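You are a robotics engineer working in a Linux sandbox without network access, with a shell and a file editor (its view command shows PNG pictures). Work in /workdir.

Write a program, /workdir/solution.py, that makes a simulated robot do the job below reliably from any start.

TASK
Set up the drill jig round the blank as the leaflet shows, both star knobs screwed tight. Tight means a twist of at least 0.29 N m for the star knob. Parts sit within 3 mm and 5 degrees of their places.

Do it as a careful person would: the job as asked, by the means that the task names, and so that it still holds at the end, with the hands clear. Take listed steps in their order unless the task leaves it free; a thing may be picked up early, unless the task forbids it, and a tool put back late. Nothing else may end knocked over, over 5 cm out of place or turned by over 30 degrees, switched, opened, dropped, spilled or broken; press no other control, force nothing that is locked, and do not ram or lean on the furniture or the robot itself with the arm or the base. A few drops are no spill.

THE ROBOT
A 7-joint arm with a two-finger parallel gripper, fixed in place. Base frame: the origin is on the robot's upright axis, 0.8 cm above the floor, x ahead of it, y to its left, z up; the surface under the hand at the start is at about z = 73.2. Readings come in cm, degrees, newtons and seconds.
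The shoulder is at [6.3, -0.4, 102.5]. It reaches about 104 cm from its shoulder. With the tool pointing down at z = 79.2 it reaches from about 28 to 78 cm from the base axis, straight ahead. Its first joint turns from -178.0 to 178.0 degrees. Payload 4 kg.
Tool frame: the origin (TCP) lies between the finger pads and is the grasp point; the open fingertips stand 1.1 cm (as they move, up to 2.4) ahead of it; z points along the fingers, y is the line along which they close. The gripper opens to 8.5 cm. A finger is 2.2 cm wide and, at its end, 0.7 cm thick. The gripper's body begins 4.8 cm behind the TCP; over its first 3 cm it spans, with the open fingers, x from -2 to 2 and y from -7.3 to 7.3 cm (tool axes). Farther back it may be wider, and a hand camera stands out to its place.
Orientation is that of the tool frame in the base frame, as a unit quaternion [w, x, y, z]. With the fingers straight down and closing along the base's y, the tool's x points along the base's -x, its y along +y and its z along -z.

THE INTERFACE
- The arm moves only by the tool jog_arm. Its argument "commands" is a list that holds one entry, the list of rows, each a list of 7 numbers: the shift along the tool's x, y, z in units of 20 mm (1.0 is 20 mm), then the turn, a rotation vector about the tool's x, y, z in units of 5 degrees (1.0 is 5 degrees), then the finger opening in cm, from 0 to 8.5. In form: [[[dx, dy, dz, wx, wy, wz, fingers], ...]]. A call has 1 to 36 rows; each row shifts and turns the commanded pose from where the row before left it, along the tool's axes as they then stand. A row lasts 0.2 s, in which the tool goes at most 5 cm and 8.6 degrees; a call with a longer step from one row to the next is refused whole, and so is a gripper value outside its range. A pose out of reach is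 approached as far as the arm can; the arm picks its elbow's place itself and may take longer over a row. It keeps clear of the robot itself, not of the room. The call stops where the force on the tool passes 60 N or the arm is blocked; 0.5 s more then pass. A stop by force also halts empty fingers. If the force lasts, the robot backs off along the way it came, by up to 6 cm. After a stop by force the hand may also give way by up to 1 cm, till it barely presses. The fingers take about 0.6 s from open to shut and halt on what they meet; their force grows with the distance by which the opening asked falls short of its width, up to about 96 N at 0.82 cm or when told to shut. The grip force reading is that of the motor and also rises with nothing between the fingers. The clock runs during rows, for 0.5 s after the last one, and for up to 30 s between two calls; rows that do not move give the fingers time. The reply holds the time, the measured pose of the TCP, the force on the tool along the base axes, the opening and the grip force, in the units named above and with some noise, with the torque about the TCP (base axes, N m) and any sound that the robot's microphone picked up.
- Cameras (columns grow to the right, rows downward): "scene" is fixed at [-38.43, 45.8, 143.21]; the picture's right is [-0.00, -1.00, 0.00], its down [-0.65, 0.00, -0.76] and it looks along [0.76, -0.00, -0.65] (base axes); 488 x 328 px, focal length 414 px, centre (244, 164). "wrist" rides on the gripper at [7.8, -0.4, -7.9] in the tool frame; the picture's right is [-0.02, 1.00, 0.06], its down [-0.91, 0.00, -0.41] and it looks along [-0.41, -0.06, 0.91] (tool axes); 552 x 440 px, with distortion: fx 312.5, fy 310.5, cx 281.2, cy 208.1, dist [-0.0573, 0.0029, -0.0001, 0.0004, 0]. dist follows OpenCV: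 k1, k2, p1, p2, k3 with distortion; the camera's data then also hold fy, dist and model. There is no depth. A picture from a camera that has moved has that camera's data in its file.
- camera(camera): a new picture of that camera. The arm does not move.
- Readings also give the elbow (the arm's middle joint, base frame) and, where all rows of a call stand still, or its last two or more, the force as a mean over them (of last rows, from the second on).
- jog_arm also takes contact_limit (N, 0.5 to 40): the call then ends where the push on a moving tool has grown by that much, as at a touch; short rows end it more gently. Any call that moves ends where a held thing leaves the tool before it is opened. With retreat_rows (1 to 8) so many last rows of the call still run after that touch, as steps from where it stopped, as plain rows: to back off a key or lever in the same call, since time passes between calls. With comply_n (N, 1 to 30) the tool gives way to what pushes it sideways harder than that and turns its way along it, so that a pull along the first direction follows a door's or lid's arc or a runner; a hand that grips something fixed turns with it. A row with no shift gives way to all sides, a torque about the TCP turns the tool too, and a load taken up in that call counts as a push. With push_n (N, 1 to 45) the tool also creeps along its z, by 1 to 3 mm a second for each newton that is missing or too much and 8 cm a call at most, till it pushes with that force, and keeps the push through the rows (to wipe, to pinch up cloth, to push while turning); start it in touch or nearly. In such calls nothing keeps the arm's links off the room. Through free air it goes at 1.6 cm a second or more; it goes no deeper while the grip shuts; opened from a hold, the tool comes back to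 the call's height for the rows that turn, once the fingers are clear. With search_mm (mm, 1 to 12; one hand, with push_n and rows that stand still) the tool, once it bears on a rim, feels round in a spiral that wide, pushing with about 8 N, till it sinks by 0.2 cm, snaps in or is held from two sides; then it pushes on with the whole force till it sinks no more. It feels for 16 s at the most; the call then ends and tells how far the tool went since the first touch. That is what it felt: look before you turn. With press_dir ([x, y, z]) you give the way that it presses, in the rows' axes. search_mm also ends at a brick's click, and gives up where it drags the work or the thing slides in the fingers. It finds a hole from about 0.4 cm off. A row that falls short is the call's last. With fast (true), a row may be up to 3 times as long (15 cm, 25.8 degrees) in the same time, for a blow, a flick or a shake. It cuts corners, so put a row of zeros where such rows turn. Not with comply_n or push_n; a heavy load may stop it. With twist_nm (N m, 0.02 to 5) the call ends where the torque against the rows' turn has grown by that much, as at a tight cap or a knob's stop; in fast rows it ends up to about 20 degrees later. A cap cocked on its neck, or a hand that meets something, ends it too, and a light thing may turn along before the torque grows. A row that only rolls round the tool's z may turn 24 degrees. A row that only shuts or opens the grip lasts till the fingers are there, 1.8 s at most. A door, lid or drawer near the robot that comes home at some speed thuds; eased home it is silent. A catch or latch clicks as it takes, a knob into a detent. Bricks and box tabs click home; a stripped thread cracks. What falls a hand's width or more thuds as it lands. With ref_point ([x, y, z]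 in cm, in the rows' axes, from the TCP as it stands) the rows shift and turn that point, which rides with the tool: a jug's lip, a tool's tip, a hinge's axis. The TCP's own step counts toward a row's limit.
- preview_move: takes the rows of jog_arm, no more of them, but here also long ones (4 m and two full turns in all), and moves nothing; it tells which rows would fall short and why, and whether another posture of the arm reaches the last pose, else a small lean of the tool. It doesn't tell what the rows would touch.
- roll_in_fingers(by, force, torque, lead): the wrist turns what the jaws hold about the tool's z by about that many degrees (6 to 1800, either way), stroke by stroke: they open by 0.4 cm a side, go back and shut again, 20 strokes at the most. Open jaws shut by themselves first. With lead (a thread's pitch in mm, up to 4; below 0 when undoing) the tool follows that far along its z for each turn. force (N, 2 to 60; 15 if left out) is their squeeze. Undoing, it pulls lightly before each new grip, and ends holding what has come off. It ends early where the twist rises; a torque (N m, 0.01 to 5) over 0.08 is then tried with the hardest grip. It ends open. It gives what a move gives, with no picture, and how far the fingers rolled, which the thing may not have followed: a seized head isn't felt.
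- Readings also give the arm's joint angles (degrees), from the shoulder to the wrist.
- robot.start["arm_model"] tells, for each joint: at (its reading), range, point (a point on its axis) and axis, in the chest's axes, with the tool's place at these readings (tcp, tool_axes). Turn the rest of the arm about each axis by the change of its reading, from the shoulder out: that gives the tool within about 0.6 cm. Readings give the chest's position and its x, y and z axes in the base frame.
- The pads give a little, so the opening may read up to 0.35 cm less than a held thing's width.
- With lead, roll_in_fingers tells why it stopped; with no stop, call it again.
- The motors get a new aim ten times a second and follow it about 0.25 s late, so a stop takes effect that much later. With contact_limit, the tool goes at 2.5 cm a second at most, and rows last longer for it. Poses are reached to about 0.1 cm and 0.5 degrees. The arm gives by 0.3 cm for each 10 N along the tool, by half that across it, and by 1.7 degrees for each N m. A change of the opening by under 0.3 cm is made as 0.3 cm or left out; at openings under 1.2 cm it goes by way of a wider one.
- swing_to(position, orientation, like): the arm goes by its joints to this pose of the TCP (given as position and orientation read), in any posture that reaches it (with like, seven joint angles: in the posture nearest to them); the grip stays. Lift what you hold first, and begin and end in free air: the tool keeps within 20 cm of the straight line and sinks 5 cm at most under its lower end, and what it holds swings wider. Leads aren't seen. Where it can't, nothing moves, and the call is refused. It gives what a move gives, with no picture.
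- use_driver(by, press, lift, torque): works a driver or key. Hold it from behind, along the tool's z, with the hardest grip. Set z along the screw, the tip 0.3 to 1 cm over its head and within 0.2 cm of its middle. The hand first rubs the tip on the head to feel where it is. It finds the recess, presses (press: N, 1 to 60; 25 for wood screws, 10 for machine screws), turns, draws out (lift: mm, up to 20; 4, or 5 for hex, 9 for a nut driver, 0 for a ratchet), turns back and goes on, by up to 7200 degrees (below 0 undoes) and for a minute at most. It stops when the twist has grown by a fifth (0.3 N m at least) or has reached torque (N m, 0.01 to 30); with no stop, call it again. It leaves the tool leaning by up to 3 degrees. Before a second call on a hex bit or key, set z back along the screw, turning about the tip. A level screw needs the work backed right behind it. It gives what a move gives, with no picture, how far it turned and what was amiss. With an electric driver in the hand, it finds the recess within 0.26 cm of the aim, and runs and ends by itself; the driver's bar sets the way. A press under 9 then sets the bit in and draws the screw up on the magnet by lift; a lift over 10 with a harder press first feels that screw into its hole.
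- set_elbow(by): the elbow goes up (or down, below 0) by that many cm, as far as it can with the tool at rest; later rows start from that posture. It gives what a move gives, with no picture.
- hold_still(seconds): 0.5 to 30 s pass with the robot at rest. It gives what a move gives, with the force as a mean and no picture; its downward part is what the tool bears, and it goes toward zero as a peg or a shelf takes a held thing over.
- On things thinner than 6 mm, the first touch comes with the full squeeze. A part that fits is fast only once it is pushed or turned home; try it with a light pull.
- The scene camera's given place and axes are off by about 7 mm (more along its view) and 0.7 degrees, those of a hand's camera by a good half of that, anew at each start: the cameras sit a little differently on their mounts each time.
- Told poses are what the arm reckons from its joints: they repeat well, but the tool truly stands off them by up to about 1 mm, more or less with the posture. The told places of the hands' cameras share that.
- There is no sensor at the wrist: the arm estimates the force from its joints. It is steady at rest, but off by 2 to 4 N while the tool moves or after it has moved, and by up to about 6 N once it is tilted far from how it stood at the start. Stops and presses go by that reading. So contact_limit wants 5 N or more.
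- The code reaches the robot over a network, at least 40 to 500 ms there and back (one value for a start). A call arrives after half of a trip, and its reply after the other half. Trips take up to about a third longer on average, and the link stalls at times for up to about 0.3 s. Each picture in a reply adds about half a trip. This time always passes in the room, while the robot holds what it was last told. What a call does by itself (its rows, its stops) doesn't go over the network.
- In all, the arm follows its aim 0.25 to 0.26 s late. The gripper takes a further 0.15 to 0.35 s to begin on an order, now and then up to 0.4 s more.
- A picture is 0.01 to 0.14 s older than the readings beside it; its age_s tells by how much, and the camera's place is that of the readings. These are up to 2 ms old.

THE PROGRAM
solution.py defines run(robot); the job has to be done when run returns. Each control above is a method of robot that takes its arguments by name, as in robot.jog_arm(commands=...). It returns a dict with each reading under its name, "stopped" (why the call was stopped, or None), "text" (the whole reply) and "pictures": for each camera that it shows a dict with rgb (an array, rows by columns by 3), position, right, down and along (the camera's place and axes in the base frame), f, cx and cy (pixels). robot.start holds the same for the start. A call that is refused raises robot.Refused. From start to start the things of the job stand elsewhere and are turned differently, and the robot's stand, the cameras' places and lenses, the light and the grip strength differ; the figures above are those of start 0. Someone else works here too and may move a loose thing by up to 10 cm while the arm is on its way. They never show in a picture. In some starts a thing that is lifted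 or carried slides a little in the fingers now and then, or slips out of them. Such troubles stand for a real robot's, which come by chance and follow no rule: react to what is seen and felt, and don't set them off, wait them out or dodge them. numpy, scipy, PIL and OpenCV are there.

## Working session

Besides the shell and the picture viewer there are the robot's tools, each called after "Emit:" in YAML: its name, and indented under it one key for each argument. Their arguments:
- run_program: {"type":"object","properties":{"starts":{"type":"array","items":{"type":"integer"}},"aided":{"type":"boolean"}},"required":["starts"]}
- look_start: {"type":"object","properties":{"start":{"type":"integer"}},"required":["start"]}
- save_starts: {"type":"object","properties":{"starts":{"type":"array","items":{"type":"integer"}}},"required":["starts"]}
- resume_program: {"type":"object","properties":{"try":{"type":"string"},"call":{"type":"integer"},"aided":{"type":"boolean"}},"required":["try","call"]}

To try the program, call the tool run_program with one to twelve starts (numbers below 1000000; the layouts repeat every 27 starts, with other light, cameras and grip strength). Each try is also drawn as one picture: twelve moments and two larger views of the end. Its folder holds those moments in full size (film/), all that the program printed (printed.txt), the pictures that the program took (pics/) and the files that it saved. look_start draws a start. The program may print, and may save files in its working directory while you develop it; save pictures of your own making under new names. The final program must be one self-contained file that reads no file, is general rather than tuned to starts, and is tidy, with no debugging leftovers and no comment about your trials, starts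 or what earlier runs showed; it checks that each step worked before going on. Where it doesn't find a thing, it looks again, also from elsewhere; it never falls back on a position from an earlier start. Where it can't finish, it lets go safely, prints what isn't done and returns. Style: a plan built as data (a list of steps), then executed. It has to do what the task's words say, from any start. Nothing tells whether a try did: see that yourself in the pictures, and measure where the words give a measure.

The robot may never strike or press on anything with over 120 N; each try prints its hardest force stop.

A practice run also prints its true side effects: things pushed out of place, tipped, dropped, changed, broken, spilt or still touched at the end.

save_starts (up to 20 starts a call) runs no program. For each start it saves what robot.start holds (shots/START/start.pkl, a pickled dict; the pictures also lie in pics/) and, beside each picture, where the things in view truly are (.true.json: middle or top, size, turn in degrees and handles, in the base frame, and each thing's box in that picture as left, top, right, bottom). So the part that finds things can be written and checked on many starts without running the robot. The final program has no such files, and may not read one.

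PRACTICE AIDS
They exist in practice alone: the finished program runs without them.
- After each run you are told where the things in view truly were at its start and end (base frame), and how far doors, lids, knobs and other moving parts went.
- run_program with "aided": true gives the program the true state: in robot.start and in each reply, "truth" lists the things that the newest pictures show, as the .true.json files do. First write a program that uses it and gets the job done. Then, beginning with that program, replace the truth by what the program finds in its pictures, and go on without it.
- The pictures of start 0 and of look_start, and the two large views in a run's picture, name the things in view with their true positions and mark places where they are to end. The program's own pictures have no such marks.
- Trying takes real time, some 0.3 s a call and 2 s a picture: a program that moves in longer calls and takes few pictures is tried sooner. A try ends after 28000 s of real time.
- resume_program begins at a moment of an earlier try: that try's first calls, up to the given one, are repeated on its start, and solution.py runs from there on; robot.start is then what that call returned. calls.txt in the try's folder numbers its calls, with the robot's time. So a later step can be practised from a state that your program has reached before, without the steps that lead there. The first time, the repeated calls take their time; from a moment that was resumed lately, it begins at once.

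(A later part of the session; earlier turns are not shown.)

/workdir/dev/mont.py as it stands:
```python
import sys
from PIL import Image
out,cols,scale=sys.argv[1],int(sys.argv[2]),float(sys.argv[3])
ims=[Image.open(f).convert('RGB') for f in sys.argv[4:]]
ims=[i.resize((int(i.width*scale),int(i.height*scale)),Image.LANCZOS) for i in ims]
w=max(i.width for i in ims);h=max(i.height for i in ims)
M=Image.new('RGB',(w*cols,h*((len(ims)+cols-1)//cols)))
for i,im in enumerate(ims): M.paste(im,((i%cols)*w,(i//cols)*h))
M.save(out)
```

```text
truly, at the start (base frame, cm): jig base middle [52.5, 35.9, 77.4], turned 131.0 degrees; locating pin middle [30.0, 50.6, 75.5], turned 110.0 degrees; rest button middle [56.7, 9.3, 75.0], turned -86.0 degrees; locating pin middle [14.1, 42.7, 75.5], turned 15.0 degrees; rest button middle [33.2, 39.0, 75.0], turned -85.0 degrees; aluminium blank middle [34.0, 58.8, 74.5], turned -67.0 degrees; bush plate middle [34.3, 23.7, 75.5], turned 100.0 degrees; gold drill bush middle [25.5, 55.5, 75.0], turned -3.0 degrees; black drill bush middle [22.1, 34.3, 75.0], turned 71.0 degrees; black drill bush middle [39.4, 48.5, 75.0], turned -53.0 degrees; gold drill bush middle [9.3, 48.9, 75.0], turned 75.0 degrees; spacer middle [68.6, 15.0, 75.3], turned -70.0 degrees; thick washer middle [48.2, 19.2, 75.7], turned 96.0 degrees; spacer middle [40.8, 34.0, 75.3], turned -107.0 degrees; thick washer middle [48.2, 11.5, 75.7], turned -98.0 degrees; star knob middle [60.7, 23.2, 75.4], turned -23.0 degrees
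truly, at the end (base frame, cm): jig base middle [52.5, 35.9, 77.4], turned 131.0 degrees; locating pin middle [30.0, 50.6, 75.5], turned 110.0 degrees; rest button middle [56.7, 9.3, 75.0], turned -86.0 degrees; locating pin middle [14.1, 42.7, 75.5], turned 15.0 degrees; rest button middle [33.2, 39.0, 75.0], turned -85.0 degrees; aluminium blank middle [34.0, 58.8, 74.5], turned -67.0 degrees; bush plate middle [34.3, 23.7, 75.5], turned 100.0 degrees; gold drill bush middle [25.5, 55.5, 75.0], turned -3.0 degrees; black drill bush middle [22.1, 34.3, 75.0], turned 71.0 degrees; black drill bush middle [39.4, 48.5, 75.0], turned -53.0 degrees; gold drill bush middle [9.3, 48.9, 75.0], turned 75.0 degrees; spacer middle [68.6, 15.0, 75.3], turned -70.0 degrees; thick washer middle [48.2, 19.2, 75.7], turned 96.0 degrees; spacer middle [40.8, 34.0, 75.3], turned -107.0 degrees; thick washer middle [48.2, 11.5, 75.7], turned -98.0 degrees; star knob middle [60.7, 23.2, 75.4], turned -23.0 degrees
, -23, 111, -17, 34, 58]
go [67.69  14.299 93.552] err [ 0.04   0.071 -0.012] [ 0.254 -0.285 -0.006] None F [-1.3, 0.9, 1.8] op 8.53 t 45.0 [-7, 35, -19, 90, -13, 30, 43]
go [56.08  28.059 93.655] err [0.01  0.011 0.025] [ 0.21   0.081 -0.016] None F [0.4, -1.3, 0.3] op 8.53 t 47.6 [20, 26, -8, 104, -9, 21, 20]
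hand 5 5.0 0.1 [0.4, -1.3, 0.3] [56.09 28.07 93.69]
hand 2.5 2.52 0.0 [0.4, -1.3, 0.3] [56.09 28.06 93.69]
hand 0 0.0 27.6 [0.4, -1.3, 0.2] [56.09 28.06 93.69]
real 52.25640392303467
go [56.11  28.059 93.655] err [-0.02   0.011  0.035] [ 0.238  0.071 -0.12 ] None F [0.3, -1.3, 0.3] op 0.0 t 54.8 [20, 26, -8, 104, -9, 21, 20]
go [56.14  28.059 93.655] err [0.04  0.071 0.035] [ 0.238  0.071 -0.12 ] None F [-0.3, -0.2, 0.2] op 0.0 t 55.8 [20, 26, -8, 104, -9, 21, 20]
go [56.17  28.059 93.655] err [0.01  0.071 0.025] [ 0.238  0.071 -0.12 ] None F [-0.4, -0.2, 0.2] op 0.0 t 56.8 [20, 26, -8, 104, -9, 21, 20]
go [56.14  28.059 93.655] err [0.04  0.071 0.025] [ 0.238  0.071 -0.12 ] None F [-0.4, -0.3, 0.1] op 0.0 t 57.8 [20, 26, -8, 104, -9, 21, 20]
go [56.11  28.059 93.655] err [0.07  0.071 0.025] [ 0.238  0.071 -0.12 ] None F [-0.4, -0.2, 0.2] op 0.0 t 58.7 [20, 26, -8, 104, -9, 21, 20]
go [56.01  28.059 93.655] err [-0.01   0.021 -0.005] [ 0.21   0.081 -0.016] None F [0.6, 0.5, 0.3] op 0.0 t 59.7 [20, 26, -8, 104, -9, 21, 20]
go [56.01  28.109 93.655] err [-0.03   0.061  0.035] [ 0.238  0.071 -0.12 ] None F [0.2, 1.0, 0.2] op 0.0 t 60.7 [20, 26, -8, 104, -9, 21, 20]
go [56.01  28.159 93.655] err [-0.03   0.001  0.035] [ 0.238  0.071 -0.12 ] None F [0.1, 1.1, 0.2] op 0.0 t 61.7 [20, 26, -8, 104, -9, 21, 20]
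go [56.01  28.109 93.655] err [-0.03   0.061  0.035] [ 0.238  0.071 -0.12 ] None F [0.2, 1.0, 0.1] op 0.0 t 62.7 [20, 26, -8, 104, -9, 21, 20]
go [56.01  28.059 93.655] err [ 0.03  -0.009  0.015] [ 0.21   0.081 -0.016] None F [-0.5, 1.4, -0.2] op 0.0 t 63.6 [20, 26, -8, 104, -9, 21, 20]
go [56.01  28.059 92.655] err [ 0.01   0.021 -0.015] [ 0.21   0.081 -0.016] None F [-1.7, 1.1, 1.5] op 0.0 t 64.6 [20, 27, -8, 105, -9, 20, 21]
go [56.01  28.059 91.655] err [ 0.04   0.021 -0.005] [ 0.21   0.081 -0.016] None F [-0.7, 1.4, 0.6] op 0.0 t 65.6 [19, 28, -9, 106, -9, 18, 21]
go [56.01  28.059 92.655] err [0.07  0.071 0.025] [ 0.238  0.071 -0.12 ] None F [-1.7, 2.1, -0.7] op 0.0 t 66.6 [20, 27, -8, 105, -9, 20, 21]
go [56.01  28.059 92.655] err [ 0.05   0.061 -0.025] [ 0.21   0.081 -0.016] None F [-1.6, 2.1, -0.6] op 0.0 t 67.5 [20, 27, -8, 105, -9, 20, 21]

start 11: the program ran to its end; ended at 59 s after 48 calls; force stops 0; side effects: none; picture: runs/005_start11/film.png
truly, at the start (base frame, cm): jig base middle [60.0, 19.7, 76.9], turned -92.0 degrees; locating pin middle [58.3, 48.7, 74.8], turned -94.0 degrees; rest button middle [38.4, -3.4, 74.3], turned 161.0 degrees; locating pin middle [46.0, 34.4, 74.8], turned 132.0 degrees; rest button middle [54.3, 43.1, 74.3], turned 61.0 degrees; aluminium blank middle [69.9, 40.6, 73.7], turned 68.0 degrees; bush plate middle [44.2, 20.2, 74.7], turned 87.0 degrees; gold drill bush middle [77.3, 44.2, 74.3], turned 94.0 degrees; black drill bush middle [61.0, 36.8, 74.3], turned -131.0 degrees; black drill bush middle [63.2, 46.2, 74.3], turned -13.0 degrees; gold drill bush middle [59.0, 0.1, 74.3], turned -59.0 degrees; spacer middle [53.5, 37.9, 74.7], turned 86.0 degrees; thick washer middle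 [46.8, -0.3, 74.8], turned 88.0 degrees; spacer middle [54.5, -6.2, 74.7], turned -108.0 degrees; thick washer middle [44.5, -8.5, 74.8], turned 68.0 degrees; star knob middle [74.9, -10.6, 74.7], turned 20.0 degrees
truly, at the end (base frame, cm): jig base middle [60.0, 19.7, 76.9], turned -92.0 degrees; locating pin middle [58.3, 48.7, 74.8], turned -94.0 degrees; rest button middle [38.4, -3.4, 74.3], turned 161.0 degrees; locating pin middle [46.0, 34.4, 74.8], turned 132.0 degrees; rest button middle [54.3, 43.1, 74.3], turned 61.0 degrees; aluminium blank middle [69.9, 40.6, 73.7], turned 68.0 degrees; bush plate middle [44.2, 20.2, 74.7], turned 87.0 degrees; gold drill bush middle [77.3, 44.2, 74.3], turned 94.0 degrees; black drill bush middle [61.0, 36.8, 74.3], turned -131.0 degrees; black drill bush middle [63.2, 46.2, 74.3], turned -13.0 degrees; gold drill bush middle [59.0, 0.1, 74.3], turned -59.0 degrees; spacer middle [53.5, 37.9, 74.7], turned 86.0 degrees; thick washer middle [46.8, -0.3, 74.8], turned 88.0 degrees; spacer middle [54.5, -6.2, 74.7], turned -108.0 degrees; thick washer middle [44.5, -8.5, 74.8], turned 68.0 degrees; star knob middle [74.9, -10.6, 74.7], turned 20.0 degrees
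, 23, -38]
go [52.853 -5.757 92.738] err [-0.013  0.077 -0.088] [-0.115  0.104  0.047] None F [-1.4, 0.7, 0.3] op 8.52 t 40.4 [6, 15, 12, 126, 5, 8, -12]
go [56.24  11.925 92.838] err [0.01  0.055 0.002] [-0.008 -0.062  0.133] None F [-0.2, -0.9, -0.9] op 8.52 t 42.7 [48, 24, 33, 113, 8, 21, -39]
hand 5 5.0 0.0 [-0.1, -0.9, -0.8] [56.24 11.97 92.84]
hand 2.5 2.52 0.0 [-0.2, -0.9, -0.8] [56.24 11.97 92.84]
hand 0 0.0 58.0 [-0.2, -0.9, -0.8] [56.24 11.96 92.84]
real 49.99435210227966
go [56.27  11.925 92.838] err [-0.03   0.045  0.002] [-0.008 -0.062  0.133] None F [-0.1, -0.9, -0.8] op 0.0 t 48.3 [48, 24, 33, 113, 8, 21, -39]
go [56.3   11.925 92.838] err [-0.06   0.045  0.002] [-0.008 -0.062  0.133] None F [-0.1, -0.9, -0.8] op 0.0 t 49.2 [48, 24, 33, 113, 8, 21, -39]
go [56.33  11.925 92.838] err [ 0.     0.095 -0.008] [-0.008 -0.062  0.133] None F [0.0, -0.4, -0.6] op 0.0 t 50.0 [48, 24, 33, 113, 8, 21, -39]
go [56.3   11.925 92.838] err [ 0.02   0.095 -0.008] [-0.008 -0.062  0.133] None F [0.0, -0.4, -0.6] op 0.0 t 50.8 [48, 24, 33, 113, 8, 21, -39]
go [56.27  11.925 92.838] err [-0.04   0.045  0.012] [-0.008 -0.062  0.133] None F [0.3, -0.4, -0.9] op 0.0 t 51.7 [48, 24, 33, 113, 8, 21, -39]
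go [56.17  11.925 92.838] err [0.06  0.045 0.012] [-0.008 -0.062  0.133] None F [0.3, -0.4, -1.0] op 0.0 t 52.5 [48, 24, 33, 113, 8, 21, -39]
go [56.17  11.975 92.838] err [0.    0.075 0.012] [-0.008 -0.062  0.133] None F [0.6, -0.3, -0.8] op 0.0 t 53.3 [48, 24, 33, 113, 8, 21, -39]
go [56.17  12.025 92.838] err [0.    0.025 0.002] [-0.008 -0.062  0.133] None F [0.6, -0.3, -0.8] op 0.0 t 54.2 [48, 24, 33, 113, 8, 21, -39]
go [56.17  11.975 92.838] err [0.    0.075 0.002] [-0.008 -0.062  0.133] None F [0.6, -0.3, -0.9] op 0.0 t 55.0 [48, 24, 33, 113, 8, 21, -39]
go [56.17  11.925 92.838] err [-0.02  -0.025  0.002] [-0.008 -0.062  0.133] None F [0.5, 0.3, -1.1] op 0.0 t 55.9 [48, 24, 33, 113, 8, 21, -39]
go [56.17  11.925 91.838] err [ 0.02   0.015 -0.048] [-0.147 -0.053  0.214] None F [0.8, 0.3, 0.3] op 0.0 t 56.7 [48, 25, 33, 114, 7, 19, -39]
go [56.17  11.925 90.838] err [ 0.01  -0.005 -0.038] [-0.008 -0.062  0.133] None F [0.3, 0.8, -0.3] op 0.0 t 57.5 [47, 26, 32, 115, 7, 17, -39]
go [56.17  11.925 91.838] err [ 0.04   0.045 -0.028] [-0.008 -0.062  0.133] None F [-0.1, 0.3, -0.6] op 0.0 t 58.4 [47, 25, 33, 114, 7, 19, -39]
go [56.17  11.925 91.838] err [0.01  0.025 0.002] [-0.008 -0.062  0.133] None F [-0.1, 0.4, -0.6] op 0.0 t 59.2 [47, 25, 33, 114, 7, 19, -39]

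start 14: the program ran to its end; ended at 55 s after 48 calls; force stops 0; side effects: none; picture: runs/005_start14/film.png
truly, at the start (base frame, cm): jig base middle [36.4, 63.3, 77.5], turned -44.0 degrees; locating pin middle [21.9, 64.5, 75.6], turned 9.0 degrees; rest button middle [42.0, 43.8, 75.1], turned 91.0 degrees; locating pin middle [36.1, 36.6, 75.6], turned 163.0 degrees; rest button middle [23.6, 74.4, 75.1], turned 56.0 degrees; aluminium blank middle [14.0, 76.6, 74.6], turned -28.0 degrees; bush plate middle [27.8, 46.4, 75.8], turned 141.0 degrees; gold drill bush middle [52.3, 30.7, 75.1], turned 151.0 degrees; black drill bush middle [45.2, 35.3, 75.1], turned 62.0 degrees; black drill bush middle [11.8, 65.3, 75.1], turned -161.0 degrees; gold drill bush middle [16.3, 87.0, 75.1], turned -43.0 degrees; spacer middle [38.0, 46.5, 75.5], turned -32.0 degrees; thick washer middle [47.9, 41.6, 75.7], turned -31.0 degrees; spacer middle [57.2, 51.6, 75.5], turned -173.0 degrees; thick washer middle [54.9, 36.6, 75.7], turned 134.0 degrees; star knob middle [7.5, 70.1, 75.5], turned 88.0 degrees
truly, at the end (base frame, cm): jig base middle [36.4, 63.3, 77.5], turned -44.0 degrees; locating pin middle [21.9, 64.5, 75.6], turned 9.0 degrees; rest button middle [42.0, 43.8, 75.1], turned 91.0 degrees; locating pin middle [36.1, 36.6, 75.6], turned 163.0 degrees; rest button middle [23.6, 74.4, 75.1], turned 56.0 degrees; aluminium blank middle [14.0, 76.6, 74.6], turned -28.0 degrees; bush plate middle [27.8, 46.4, 75.8], turned 141.0 degrees; gold drill bush middle [52.3, 30.7, 75.1], turned 151.0 degrees; black drill bush middle [45.2, 35.3, 75.1], turned 62.0 degrees; black drill bush middle [11.8, 65.3, 75.1], turned -161.0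 degrees; gold drill bush middle [16.3, 87.0, 75.1], turned -43.0 degrees; spacer middle [38.0, 46.5, 75.5], turned -32.0 degrees; thick washer middle [47.9, 41.6, 75.7], turned -31.0 degrees; spacer middle [57.2, 51.6, 75.5], turned -173.0 degrees; thick washer middle [54.9, 36.6, 75.7], turned 134.0 degrees; star knob middle [7.5, 70.1, 75.5], turned 88.0 degrees
5.6 [17, 20, -19, 110, -3, 28, 22]
go [57.105 46.36  93.76 ] err [-0.025  0.02   0.02 ] [-0.11  -0.3   -0.007] None F [0.1, -0.1, -1.3] op 8.53 t 37.7 [31, 39, -14, 82, 2, 30, 13]
go [42.331 56.65  93.853] err [ 0.019 -0.     0.017] [-0.088  0.11  -0.049] None F [0.4, 1.6, -0.5] op 8.53 t 39.8 [57, 36, -2, 84, 6, 30, -9]
hand 5 5.05 0.1 [0.6, 2.2, -0.9] [42.33 56.61 93.95]
hand 2.5 2.51 0.0 [0.5, 2.1, -0.9] [42.33 56.61 93.95]
hand 0 0.0 75.6 [0.5, 2.1, -0.9] [42.33 56.61 93.95]
real 49.266555309295654
go [42.361 56.65  93.853] err [-0.031 -0.04   0.097] [-0.114  0.123  0.049] None F [0.5, 2.2, -0.9] op 0.0 t 44.7 [57, 36, -2, 84, 6, 30, -9]
go [42.391 56.65  93.853] err [-0.061 -0.04   0.097] [-0.088  0.11  -0.049] None F [0.5, 2.1, -0.9] op 0.0 t 45.5 [57, 36, -2, 84, 6, 30, -9]
go [42.421 56.65  93.853] err [ 0.019 -0.     0.087] [-0.114  0.123  0.049] None F [0.5, 2.1, -0.8] op 0.0 t 46.3 [57, 36, -2, 84, 6, 30, -9]
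go [42.391 56.65  93.853] err [ 0.039 -0.     0.077] [-0.114  0.123  0.049] None F [0.6, 2.1, -0.8] op 0.0 t 47.1 [57, 36, -2, 84, 6, 30, -9]
go [42.361 56.65  93.853] err [-0.051 -0.05   0.087] [-0.088  0.11  -0.049] None F [0.6, 2.3, -0.9] op 0.0 t 47.9 [57, 36, -2, 84, 6, 30, -9]
go [42.261 56.65  93.853] err [-0.051 -0.05   0.087] [-0.114  0.123  0.049] None F [0.7, 2.9, -0.7] op 0.0 t 48.6 [57, 36, -2, 85, 7, 30, -9]
go [42.261 56.7   93.853] err [-0.111 -0.    -0.003] [-0.088  0.11  -0.049] None F [0.9, 2.8, -0.7] op 0.0 t 49.4 [58, 36, -2, 84, 7, 30, -9]
go [42.261 56.75  93.853] err [-0.091 -0.06   0.017] [-0.114  0.123  0.049] None F [0.8, 2.8, -0.8] op 0.0 t 50.2 [58, 36, -2, 84, 7, 30, -9]
go [42.261 56.7   93.853] err [-0.091 -0.01   0.007] [-0.114  0.123  0.049] None F [0.9, 2.8, -0.8] op 0.0 t 51.0 [58, 36, -2, 84, 7, 30, -9]
go [42.261 56.65  93.853] err [-0.091  0.04   0.007] [-0.114  0.123  0.049] None F [0.9, 2.9, -0.7] op 0.0 t 51.8 [58, 36, -2, 84, 7, 30, -9]
go [42.261 56.65  92.853] err [-0.051 -0.07   0.037] [-0.114  0.123  0.049] None F [0.5, 3.2, -1.5] op 0.0 t 52.6 [57, 36, -1, 86, 7, 28, -10]
go [42.261 56.65  91.853] err [-0.041 -0.     0.067] [-0.074  0.136 -0.1  ] None F [0.6, 2.8, -0.8] op 0.0 t 53.4 [58, 37, -1, 86, 7, 27, -10]
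go [42.261 56.65  92.853] err [-0.051 -0.02  -0.003] [-0.114  0.123  0.049] None F [1.9, 0.7, -2.2] op 0.0 t 54.1 [58, 37, -1, 85, 7, 28, -10]
go [42.261 56.65  92.853] err [-0.051 -0.     0.037] [-0.114  0.123  0.049] None F [2.1, 0.8, -2.3] op 0.0 t 54.9 [58, 37, -1, 85, 7, 28, -10]

start 15: the program ran to its end; ended at 60 s after 48 calls; force stops 0; side effects: none; picture: runs/005_start15/film.png
truly, at the start (base frame, cm): jig base middle [29.1, 54.8, 78.8], turned -36.0 degrees; locating pin middle [4.9, 61.6, 76.7], turned -47.0 degrees; rest button middle [-2.5, 66.0, 76.1], turned 36.0 degrees; locating pin middle [26.5, 46.2, 76.7], turned 39.0 degrees; rest button middle [3.6, 77.1, 76.1], turned -28.0 degrees; aluminium blank middle [11.9, 70.1, 75.5], turned -54.0 degrees; bush plate middle [17.0, 40.6, 76.7], turned 162.0 degrees; gold drill bush middle [37.9, 29.0, 76.1], turned -103.0 degrees; black drill bush middle [42.7, 44.4, 76.1], turned -112.0 degrees; black drill bush middle [0.2, 49.9, 76.1], turned 18.0 degrees; gold drill bush middle [12.6, 53.2, 76.1], turned 175.0 degrees; spacer middle [28.7, 65.5, 76.5], turned -60.0 degrees; thick washer middle [42.5, 38.2, 76.8], turned -72.0 degrees; spacer middle [10.1, 58.6, 76.5], turned -153.0 degrees; thick washer middle [48.4, 32.7, 76.8], turned -58.0 degrees; star knob middle [29.7, 32.2, 76.6], turned 109.0 degrees
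truly, at the end (base frame, cm): jig base middle [29.1, 54.8, 78.8], turned -36.0 degrees; locating pin middle [4.9, 61.6, 76.7], turned -47.0 degrees; rest button middle [-2.5, 66.0, 76.1], turned 36.0 degrees; locating pin middle [26.5, 46.2, 76.7], turned 39.0 degrees; rest button middle [3.6, 77.1, 76.1], turned -28.0 degrees; aluminium blank middle [11.9, 70.1, 75.5], turned -54.0 degrees; bush plate middle [17.0, 40.6, 76.7], turned 162.0 degrees; gold drill bush middle [37.9, 29.0, 76.1], turned -103.0 degrees; black drill bush middle [42.7, 44.4, 76.1], turned -112.0 degrees; black drill bush middle [0.2, 49.9, 76.1], turned 18.0 degrees; gold drill bush middle [12.6, 53.2, 76.1], turned 175.0 degrees; spacer middle [28.7, 65.5, 76.5], turned -60.0 degrees; thick washer middle [42.5, 38.2, 76.8], turned -72.0 degrees; spacer middle [10.1, 58.6, 76.5], turned -153.0 degrees; thick washer middle [48.4, 32.7, 76.8], turned -58.0 degrees; star knob middle [29.7, 32.2, 76.6], turned 109.0 degrees
85] err [-0.004  0.045 -0.085] [ 0.214 -0.157 -0.062] None F [-0.1, 0.6, 0.4] op 8.51 t 40.8 [16, 28, -28, 102, 11, 22, 8]
go [35.129 48.408 95.073] err [-0.009  0.062  0.007] [ 0.133 -0.074 -0.081] None F [-0.2, 0.3, -0.5] op 8.51 t 43.1 [53, 24, -10, 105, 18, 23, -22]
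hand 5 5.0 0.1 [-0.2, 0.2, -0.5] [35.13 48.45 95.05]
hand 2.5 2.53 0.1 [-0.2, 0.3, -0.5] [35.14 48.45 95.06]
hand 0 0.0 28.4 [-0.2, 0.3, -0.4] [35.13 48.45 95.06]
real 51.95229172706604
go [35.159 48.408 95.073] err [-0.029  0.042 -0.013] [ 0.232 -0.023 -0.054] None F [-0.2, 0.3, -0.4] op 0.0 t 48.7 [53, 24, -10, 105, 18, 23, -22]
go [35.189 48.408 95.073] err [-0.049  0.042 -0.013] [ 0.232 -0.023 -0.054] None F [-0.2, 0.2, -0.5] op 0.0 t 49.6 [53, 24, -10, 105, 18, 23, -22]
go [35.219 48.408 95.073] err [ 0.041  0.042 -0.013] [ 0.232 -0.023 -0.054] None F [-0.4, -0.1, -0.8] op 0.0 t 50.4 [53, 24, -10, 105, 18, 23, -21]
go [35.189 48.408 95.073] err [ 0.001 -0.018 -0.043] [ 0.133 -0.074 -0.081] None F [-0.7, 0.0, -0.6] op 0.0 t 51.3 [53, 24, -10, 105, 18, 23, -22]
go [35.159 48.408 95.073] err [ 0.041 -0.008 -0.023] [ 0.232 -0.023 -0.054] None F [-0.7, 0.0, -0.6] op 0.0 t 52.2 [53, 24, -10, 105, 18, 23, -22]
go [35.059 48.408 95.073] err [-0.049  0.042 -0.013] [ 0.133 -0.074 -0.081] None F [0.5, 0.3, 0.0] op 0.0 t 53.0 [53, 23, -10, 105, 18, 23, -22]
go [35.059 48.458 95.073] err [-0.049  0.002  0.007] [ 0.232 -0.023 -0.054] None F [0.5, 0.3, 0.0] op 0.0 t 53.9 [53, 23, -10, 105, 18, 23, -22]
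go [35.059 48.508 95.073] err [ 0.051 -0.008 -0.013] [ 0.218 -0.049 -0.003] None F [0.3, -0.3, -0.2] op 0.0 t 54.8 [53, 24, -10, 105, 18, 23, -22]
go [35.059 48.458 95.073] err [ 0.051  0.042 -0.023] [ 0.232 -0.023 -0.054] None F [-1.2, 0.5, 0.1] op 0.0 t 55.6 [53, 24, -10, 105, 18, 23, -22]
go [35.059 48.408 95.073] err [-0.059  0.022  0.007] [ 0.133 -0.074 -0.081] None F [-1.0, 1.3, -0.2] op 0.0 t 56.5 [53, 23, -10, 105, 18, 23, -22]
go [35.059 48.408 94.073] err [0.001 0.012 0.007] [ 0.133 -0.074 -0.081] None F [0.1, 0.0, -0.5] op 0.0 t 57.3 [54, 24, -9, 106, 19, 22, -22]
go [35.059 48.408 93.073] err [-0.079  0.032 -0.063] [ 0.232 -0.023 -0.054] None F [-0.9, 0.5, 0.3] op 0.0 t 58.2 [54, 25, -8, 107, 20, 20, -23]
go [35.059 48.408 94.073] err [-0.039 -0.018 -0.013] [ 0.133 -0.074 -0.081] None F [0.0, 0.6, 0.0] op 0.0 t 59.1 [54, 24, -9, 106, 19, 22, -23]
go [35.059 48.408 94.073] err [-0.059  0.002 -0.023] [ 0.232 -0.023 -0.054] None F [-0.1, 0.6, -0.1] op 0.0 t 59.9 [54, 24, -9, 106, 19, 22, -23]

start 16: the program ran to its end; ended at 66 s after 48 calls; force stops 0; side effects: none; picture: runs/005_start16/film.png
truly, at the start (base frame, cm): jig base middle [39.7, 57.6, 77.5], turned -38.0 degrees; locating pin middle [1.0, 63.5, 75.4], turned 24.0 degrees; rest button middle [30.6, 54.2, 74.9], turned 130.0 degrees; locating pin middle [26.2, 43.0, 75.4], turned -127.0 degrees; rest button middle [52.9, 48.4, 74.9], turned 168.0 degrees; aluminium blank middle [47.7, 35.0, 74.4], turned 167.0 degrees; bush plate middle [29.5, 46.8, 75.4], turned 146.0 degrees; gold drill bush middle [14.8, 71.7, 74.9], turned -93.0 degrees; black drill bush middle [43.5, 43.5, 74.9], turned 129.0 degrees; black drill bush middle [18.8, 49.9, 74.9], turned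 -57.0 degrees; gold drill bush middle [71.4, 50.2, 74.9], turned -62.0 degrees; spacer middle [23.8, 73.2, 75.3], turned -116.0 degrees; thick washer middle [21.6, 60.6, 75.4], turned 54.0 degrees; spacer middle [34.7, 52.2, 75.3], turned -89.0 degrees; thick washer middle [26.6, 67.4, 75.4], turned -125.0 degrees; star knob middle [23.3, 86.4, 75.4], turned 52.0 degrees
truly, at the end (base frame, cm): jig base middle [39.7, 57.6, 77.5], turned -38.0 degrees; locating pin middle [1.0, 63.5, 75.4], turned 24.0 degrees; rest button middle [30.6, 54.2, 74.9], turned 130.0 degrees; locating pin middle [26.2, 43.0, 75.4], turned -127.0 degrees; rest button middle [52.9, 48.4, 74.9], turned 168.0 degrees; aluminium blank middle [47.7, 35.0, 74.4], turned 167.0 degrees; bush plate middle [29.5, 46.8, 75.4], turned 146.0 degrees; gold drill bush middle [14.8, 71.7, 74.9], turned -93.0 degrees; black drill bush middle [43.5, 43.5, 74.9], turned 129.0 degrees; black drill bush middle [18.8, 49.9, 74.9], turned -57.0 degrees; gold drill bush middle [71.4, 50.2, 74.9], turned -62.0 degrees; spacer middle [23.8, 73.2, 75.3], turned -116.0 degrees; thick washer middle [21.6, 60.6, 75.4], turned 54.0 degrees; spacer middle [34.7, 52.2, 75.3], turned -89.0 degrees; thick washer middle [26.6, 67.4, 75.4], turned -125.0 degrees; star knob middle [57.5, 41.0, 75.4], turned 162.0 degrees
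.53 t 40.9 [17, 14, -11, 118, -11, 26, 28]
go [58.474 37.581 93.865] err [-0.014  0.019 -0.035] [ 0.184 -0.063 -0.009] None F [0.5, 0.2, -0.9] op 8.53 t 43.4 [27, 33, -7, 92, -8, 25, 19]
go [45.35  49.906 93.947] err [ 0.02   0.054 -0.057] [-0.079 -0.23   0.038] None F [1.8, 0.4, -0.5] op 8.53 t 45.9 [59, 32, 8, 92, -1, 27, -7]
hand 5 5.0 0.1 [1.7, 0.4, -0.7] [45.36 49.94 93.91]
hand 2.5 2.52 0.1 [1.8, 0.5, -0.7] [45.36 49.95 93.91]
hand 0 0.0 30.0 [1.7, 0.5, -0.6] [45.36 49.95 93.91]
real 54.557395696640015
go [45.38  49.906 93.947] err [-0.02   0.044 -0.037] [-0.079 -0.23   0.038] None F [1.9, 0.6, -0.8] op 0.0 t 53.1 [59, 32, 8, 92, -1, 27, -7]
go [45.41  49.906 93.947] err [-0.04   0.044 -0.037] [-0.079 -0.23   0.038] None F [1.6, 0.6, -0.6] op 0.0 t 54.1 [59, 32, 8, 92, -1, 27, -7]
go [45.44  49.906 93.947] err [ 0.03   0.094 -0.007] [-0.079 -0.23   0.038] None F [1.6, 0.3, -0.7] op 0.0 t 55.0 [59, 32, 8, 92, -1, 27, -7]
go [45.41  49.906 93.947] err [ 0.06   0.094 -0.007] [-0.079 -0.23   0.038] None F [1.6, 0.3, -0.9] op 0.0 t 56.0 [59, 32, 8, 92, -1, 27, -7]
go [45.38  49.906 93.947] err [-0.02   0.044  0.003] [-0.079 -0.23   0.038] None F [1.7, 0.4, -1.0] op 0.0 t 57.0 [59, 32, 8, 92, -1, 27, -7]
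go [45.28  49.906 93.947] err [-0.02   0.004 -0.017] [-0.079 -0.23   0.038] None F [1.6, 0.7, -1.0] op 0.0 t 57.9 [59, 32, 8, 92, -1, 27, -7]
go [45.28  49.956 93.947] err [-0.01  -0.036 -0.007] [-0.079 -0.23   0.038] None F [1.7, 0.8, -1.1] op 0.0 t 58.9 [59, 32, 8, 92, -1, 27, -7]
go [45.28  50.006 93.947] err [ 0.03   0.064 -0.047] [-0.079 -0.23   0.038] None F [1.7, 0.8, -1.2] op 0.0 t 59.9 [59, 32, 8, 92, -1, 27, -7]
go [45.28  49.956 93.947] err [ 0.04   0.104 -0.027] [-0.079 -0.23   0.038] None F [1.6, 0.7, -1.1] op 0.0 t 60.8 [59, 32, 8, 92, -1, 27, -7]
go [45.28  49.906 93.947] err [-0.01  -0.006  0.023] [-0.079 -0.23   0.038] None F [1.8, 1.0, -0.9] op 0.0 t 61.8 [59, 32, 8, 92, -1, 27, -7]
go [45.28  49.906 92.947] err [0.    0.014 0.003] [-0.079 -0.23   0.038] None F [0.7, 0.8, -0.1] op 0.0 t 62.8 [59, 32, 8, 93, -1, 25, -7]
go [45.28  49.906 91.947] err [ 0.01   0.034 -0.037] [-0.079 -0.23   0.038] None F [0.2, 0.5, -0.8] op 0.0 t 63.8 [59, 33, 8, 94, -1, 24, -7]
go [45.28  49.906 92.947] err [-0.04  -0.006 -0.057] [-0.079 -0.23   0.038] None F [1.0, 1.3, -1.6] op 0.0 t 64.7 [60, 32, 10, 93, -3, 25, -5]
go [45.28  49.906 92.947] err [ 0.04   0.074 -0.037] [-0.079 -0.23   0.038] None F [1.1, 1.4, -1.2] op 0.0 t 65.7 [60, 33, 9, 93, -3, 25, -5]

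start 22: the program ran to its end; ended at 58 s after 48 calls; force stops 0; side effects: none; picture: runs/005_start22/film.png
truly, at the start (base frame, cm): jig base middle [47.0, 50.8, 77.4], turned 121.0 degrees; locating pin middle [16.3, 66.4, 75.5], turned -75.0 degrees; rest button middle [59.4, 33.9, 75.0], turned 82.0 degrees; locating pin middle [23.3, 48.7, 75.5], turned -149.0 degrees; rest button middle [44.8, 37.5, 75.0], turned -76.0 degrees; aluminium blank middle [27.8, 75.3, 74.4], turned -46.0 degrees; bush plate middle [37.0, 33.4, 75.6], turned -54.0 degrees; gold drill bush middle [27.3, 58.4, 75.0], turned -17.0 degrees; black drill bush middle [21.0, 60.7, 75.0], turned -10.0 degrees; black drill bush middle [47.9, 24.7, 75.0], turned 129.0 degrees; gold drill bush middle [37.3, 66.7, 75.0], turned 46.0 degrees; spacer middle [21.5, 65.7, 75.3], turned -143.0 degrees; thick washer middle [50.4, 28.7, 75.6], turned -40.0 degrees; spacer middle [70.5, 37.9, 75.3], turned -58.0 degrees; thick washer middle [57.5, 25.5, 75.6], turned 169.0 degrees; star knob middle [28.5, 48.4, 75.4], turned -30.0 degrees
truly, at the end (base frame, cm): jig base middle [47.0, 50.8, 77.4], turned 121.0 degrees; locating pin middle [16.3, 66.4, 75.5], turned -75.0 degrees; rest button middle [59.4, 33.9, 75.0], turned 82.0 degrees; locating pin middle [23.3, 48.7, 75.5], turned -149.0 degrees; rest button middle [44.8, 37.5, 75.0], turned -76.0 degrees; aluminium blank middle [27.8, 75.3, 74.4], turned -46.0 degrees; bush plate middle [37.0, 33.4, 75.6], turned -54.0 degrees; gold drill bush middle [27.3, 58.4, 75.0], turned -17.0 degrees; black drill bush middle [21.0, 60.7, 75.0], turned -10.0 degrees; black drill bush middle [47.9, 24.7, 75.0],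 turned 129.0 degrees; gold drill bush middle [37.3, 66.7, 75.0], turned 46.0 degrees; spacer middle [21.5, 65.7, 75.3], turned -143.0 degrees; thick washer middle [50.4, 28.7, 75.6], turned -40.0 degrees; spacer middle [70.5, 37.9, 75.3], turned -58.0 degrees; thick washer middle [57.5, 25.5, 75.6], turned 169.0 degrees; star knob middle [28.5, 48.4, 75.4], turned -30.0 degrees
, 18, -12, 113, -17, 29, 44]
go [64.561 30.333 93.198] err [-0.011  0.087  0.092] [ 0.16  -0.097 -0.042] None F [1.1, -0.3, 0.0] op 8.52 t 38.7 [17, 36, -7, 88, -16, 28, 35]
go [51.679 42.911 93.301] err [0.001 0.039 0.119] [-0.14  -0.051 -0.275] None F [1.0, -1.3, 1.1] op 8.52 t 41.0 [47, 31, 6, 95, -10, 25, 10]
hand 5 5.0 0.1 [1.0, -1.4, 1.2] [51.69 42.94 93.4 ]
hand 2.5 2.52 0.0 [1.0, -1.4, 1.3] [51.69 42.94 93.41]
hand 0 0.0 64.3 [1.0, -1.4, 1.2] [51.69 42.94 93.41]
real 45.94416522979736
go [51.709 42.911 93.301] err [-0.019  0.029  0.109] [-0.14  -0.051 -0.275] None F [1.0, -1.5, 1.3] op 0.0 t 46.3 [47, 31, 6, 95, -10, 25, 10]
go [51.739 42.911 93.301] err [-0.049  0.029  0.109] [-0.14  -0.051 -0.275] None F [0.9, -1.4, 1.1] op 0.0 t 47.2 [47, 31, 6, 95, -10, 25, 10]
go [51.769 42.911 93.301] err [-0.079  0.029  0.109] [-0.14  -0.051 -0.275] None F [1.0, -1.4, 1.3] op 0.0 t 48.0 [47, 31, 6, 95, -10, 25, 10]
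go [51.739 42.911 93.301] err [-0.049  0.029  0.109] [-0.14  -0.051 -0.275] None F [1.0, -1.5, 1.3] op 0.0 t 48.8 [47, 31, 6, 95, -10, 25, 10]
go [51.709 42.911 93.301] err [-0.019  0.029  0.109] [-0.14  -0.051 -0.275] None F [0.9, -1.6, 1.2] op 0.0 t 49.7 [47, 31, 6, 95, -10, 25, 10]
go [51.609 42.911 93.301] err [-0.019  0.069  0.079] [-0.14  -0.051 -0.275] None F [1.2, -1.2, 0.9] op 0.0 t 50.5 [47, 31, 6, 95, -10, 25, 10]
go [51.609 42.961 93.301] err [-0.009  0.009  0.099] [-0.14  -0.051 -0.275] None F [1.1, -1.2, 1.0] op 0.0 t 51.4 [47, 31, 6, 95, -10, 25, 10]
go [51.609 43.011 93.301] err [-0.059  0.089  0.119] [-0.14  -0.051 -0.275] None F [1.3, -1.9, 1.2] op 0.0 t 52.2 [47, 31, 6, 95, -10, 25, 10]
go [51.609 42.961 93.301] err [-0.019  0.019  0.079] [-0.037 -0.009 -0.248] None F [1.2, -1.8, 1.6] op 0.0 t 53.2 [47, 31, 6, 95, -10, 25, 10]
go [51.609 42.911 93.301] err [-0.019  0.079  0.099] [-0.14  -0.051 -0.275] None F [1.3, -1.8, 1.5] op 0.0 t 54.0 [47, 31, 6, 95, -10, 25, 10]
go [51.609 42.911 92.301] err [-0.029  0.039  0.009] [-0.14  -0.051 -0.275] None F [1.8, -2.1, 0.8] op 0.0 t 55.0 [47, 32, 6, 96, -10, 23, 10]
go [51.609 42.911 91.301] err [-0.019  0.039  0.019] [-0.14  -0.051 -0.275] None F [2.8, -0.9, 1.5] op 0.0 t 55.8 [46, 33, 5, 96, -10, 21, 10]
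go [51.609 42.911 92.301] err [-0.039  0.009  0.069] [-0.14  -0.051 -0.275] None F [1.8, -0.9, 1.2] op 0.0 t 56.6 [47, 32, 6, 96, -10, 23, 10]
go [51.609 42.911 92.301] err [-0.029  0.039  0.049] [-0.14  -0.051 -0.275] None F [1.5, -0.9, 1.2] op 0.0 t 57.5 [47, 32, 6, 96, -10, 23, 10]

start 26: the program ran to its end; ended at 54 s after 48 calls; force stops 0; side effects: none; picture: runs/005_start26/film.png
truly, at the start (base frame, cm): jig base middle [57.8, 30.2, 78.6], turned -37.0 degrees; locating pin middle [50.1, 10.4, 76.6], turned -10.0 degrees; rest button middle [57.6, 10.2, 76.1], turned 12.0 degrees; locating pin middle [80.8, 17.7, 76.6], turned 95.0 degrees; rest button middle [38.1, 51.2, 76.1], turned -148.0 degrees; aluminium blank middle [52.6, 67.3, 75.6], turned 21.0 degrees; bush plate middle [40.2, 28.2, 76.6], turned 140.0 degrees; gold drill bush middle [54.8, 20.9, 76.1], turned 22.0 degrees; black drill bush middle [41.3, 42.5, 76.1], turned -71.0 degrees; black drill bush middle [41.3, 58.7, 76.1], turned -45.0 degrees; gold drill bush middle [41.8, 48.0, 76.1], turned -139.0 degrees; spacer middle [57.7, 2.1, 76.4], turned 57.0 degrees; thick washer middle [68.9, 17.7, 76.8], turned -58.0 degrees; spacer middle [51.8, 53.4, 76.4], turned 32.0 degrees; thick washer middle [71.6, 10.1, 76.8], turned -98.0 degrees; star knob middle [48.7, 45.5, 76.5], turned -4.0 degrees
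truly, at the end (base frame, cm): jig base middle [57.8, 30.2, 78.6], turned -37.0 degrees; locating pin middle [50.1, 10.4, 76.6], turned -10.0 degrees; rest button middle [57.6, 10.2, 76.1], turned 12.0 degrees; locating pin middle [80.8, 17.7, 76.6], turned 95.0 degrees; aluminium blank middle [52.6, 67.3, 75.6], turned 21.0 degrees; bush plate middle [40.2, 28.2, 76.6], turned 140.0 degrees; gold drill bush middle [54.8, 20.9, 76.1], turned 22.0 degrees; black drill bush middle [41.3, 42.5, 76.1], turned -71.0 degrees; spacer middle [57.7, 2.1, 76.4], turned 57.0 degrees; thick washer middle [68.9, 17.7, 76.8], turned -58.0 degrees; thick washer middle [71.6, 10.1, 76.8], turned -98.0 degrees; star knob middle [48.7, 45.5, 76.5], turned -4.0 degrees; washer pegs middle [70.3, 13.9, 76.0], turned -70.0 degrees; plate rest middle [42.4, 28.0, 75.5], turned -55.0 degrees; drill jig leaflet middle [72.6, 47.9, 87.6], turned -56.0 degrees
 -35, 44, 74]
go [71.276  6.357 95.215] err [ 0.004 -0.007  0.015] [-0.026 -0.066  0.111] None F [-1.1, -0.2, -0.3] op 8.51 t 37.4 [5, 35, 12, 85, -41, 41, 63]
go [61.288 21.336 95.306] err [0.042 0.034 0.064] [0.086 0.231 0.159] None F [-0.7, 0.0, -0.8] op 8.51 t 39.5 [28, 26, 16, 100, -33, 29, 42]
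hand 5 4.99 0.0 [-0.6, 0.1, -1.0] [61.33 21.37 95.36]
hand 2.5 2.53 0.1 [-0.6, 0.2, -1.0] [61.33 21.37 95.36]
hand 0 0.0 48.4 [-0.6, 0.1, -1.0] [61.33 21.37 95.36]
real 49.46701383590698
go [61.318 21.336 95.306] err [0.012 0.034 0.054] [-0.28  -0.008 -0.053] None F [-0.6, 0.1, -1.0] op 0.0 t 44.4 [29, 26, 17, 100, -32, 30, 42]
go [61.348 21.336 95.306] err [-0.018  0.034  0.054] [-0.28  -0.008 -0.053] None F [-0.6, 0.2, -0.9] op 0.0 t 45.2 [29, 26, 17, 100, -32, 30, 42]
go [61.378 21.336 95.306] err [0.072 0.044 0.074] [-0.28  -0.008 -0.053] None F [-0.6, 0.0, -0.6] op 0.0 t 46.0 [29, 26, 17, 99, -32, 30, 42]
go [61.348 21.336 95.306] err [0.092 0.054 0.074] [-0.28  -0.008 -0.053] None F [-0.6, 0.1, -0.6] op 0.0 t 46.7 [29, 26, 17, 99, -32, 30, 42]
go [61.318 21.336 95.306] err [0.002 0.034 0.064] [-0.28  -0.008 -0.053] None F [-0.5, 0.0, -0.1] op 0.0 t 47.5 [29, 26, 17, 100, -32, 30, 42]
go [61.218 21.336 95.306] err [0.012 0.064 0.064] [-0.28  -0.008 -0.053] None F [-0.5, -0.3, -0.3] op 0.0 t 48.3 [29, 26, 17, 100, -32, 30, 42]
go [61.218 21.386 95.306] err [0.032 0.004 0.074] [-0.28  -0.008 -0.053] None F [-0.5, -0.3, -0.3] op 0.0 t 49.0 [29, 26, 17, 100, -32, 30, 42]
go [61.218 21.436 95.306] err [0.022 0.054 0.074] [-0.28  -0.008 -0.053] None F [-0.6, -0.8, -0.4] op 0.0 t 49.8 [29, 26, 17, 100, -32, 30, 41]
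go [61.218 21.386 95.306] err [0.022 0.094 0.064] [-0.28  -0.008 -0.053] None F [-0.6, -0.8, -0.5] op 0.0 t 50.6 [29, 26, 17, 100, -32, 30, 41]
go [61.218 21.336 95.306] err [0.012 0.034 0.084] [-0.28  -0.008 -0.053] None F [-0.8, -0.8, -0.3] op 0.0 t 51.3 [29, 26, 17, 100, -32, 30, 42]
go [61.218 21.336 94.306] err [ 0.052  0.034 -0.006] [-0.257 -0.142 -0.013] None F [-0.3, -0.5, -0.6] op 0.0 t 52.1 [28, 27, 16, 100, -33, 28, 43]
go [61.218 21.336 93.306] err [0.082 0.024 0.004] [-0.28  -0.008 -0.053] None F [-1.3, -0.1, 0.2] op 0.0 t 52.9 [27, 28, 14, 101, -34, 26, 44]
go [61.218 21.336 94.306] err [0.042 0.034 0.014] [-0.28  -0.008 -0.053] None F [-0.3, -0.6, 0.1] op 0.0 t 53.6 [29, 27, 17, 101, -35, 28, 44]
go [61.218 21.336 94.306] err [0.032 0.024 0.014] [-0.28  -0.008 -0.053] None F [-0.3, -0.5, 0.1] op 0.0 t 54.4 [29, 27, 17, 101, -35, 28, 44]
```

```bash
cd /workdir
python3 - <<'E'
import pickle
L=pickle.load(open('/workdir/runs/005_start1/log.pkl','rb'))
print(L[1][1].keys(), L[1][1]['text'][:600])
E
python3 dev/mont.py /tmp/x.png 4 0.8 $(ls runs/005_start1/pics/*wrist.png | tail -n +2 | head -16)
```

```text
dict_keys(['stopped', 'text', 'taken', 'truth', 'pictures']) taken
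```

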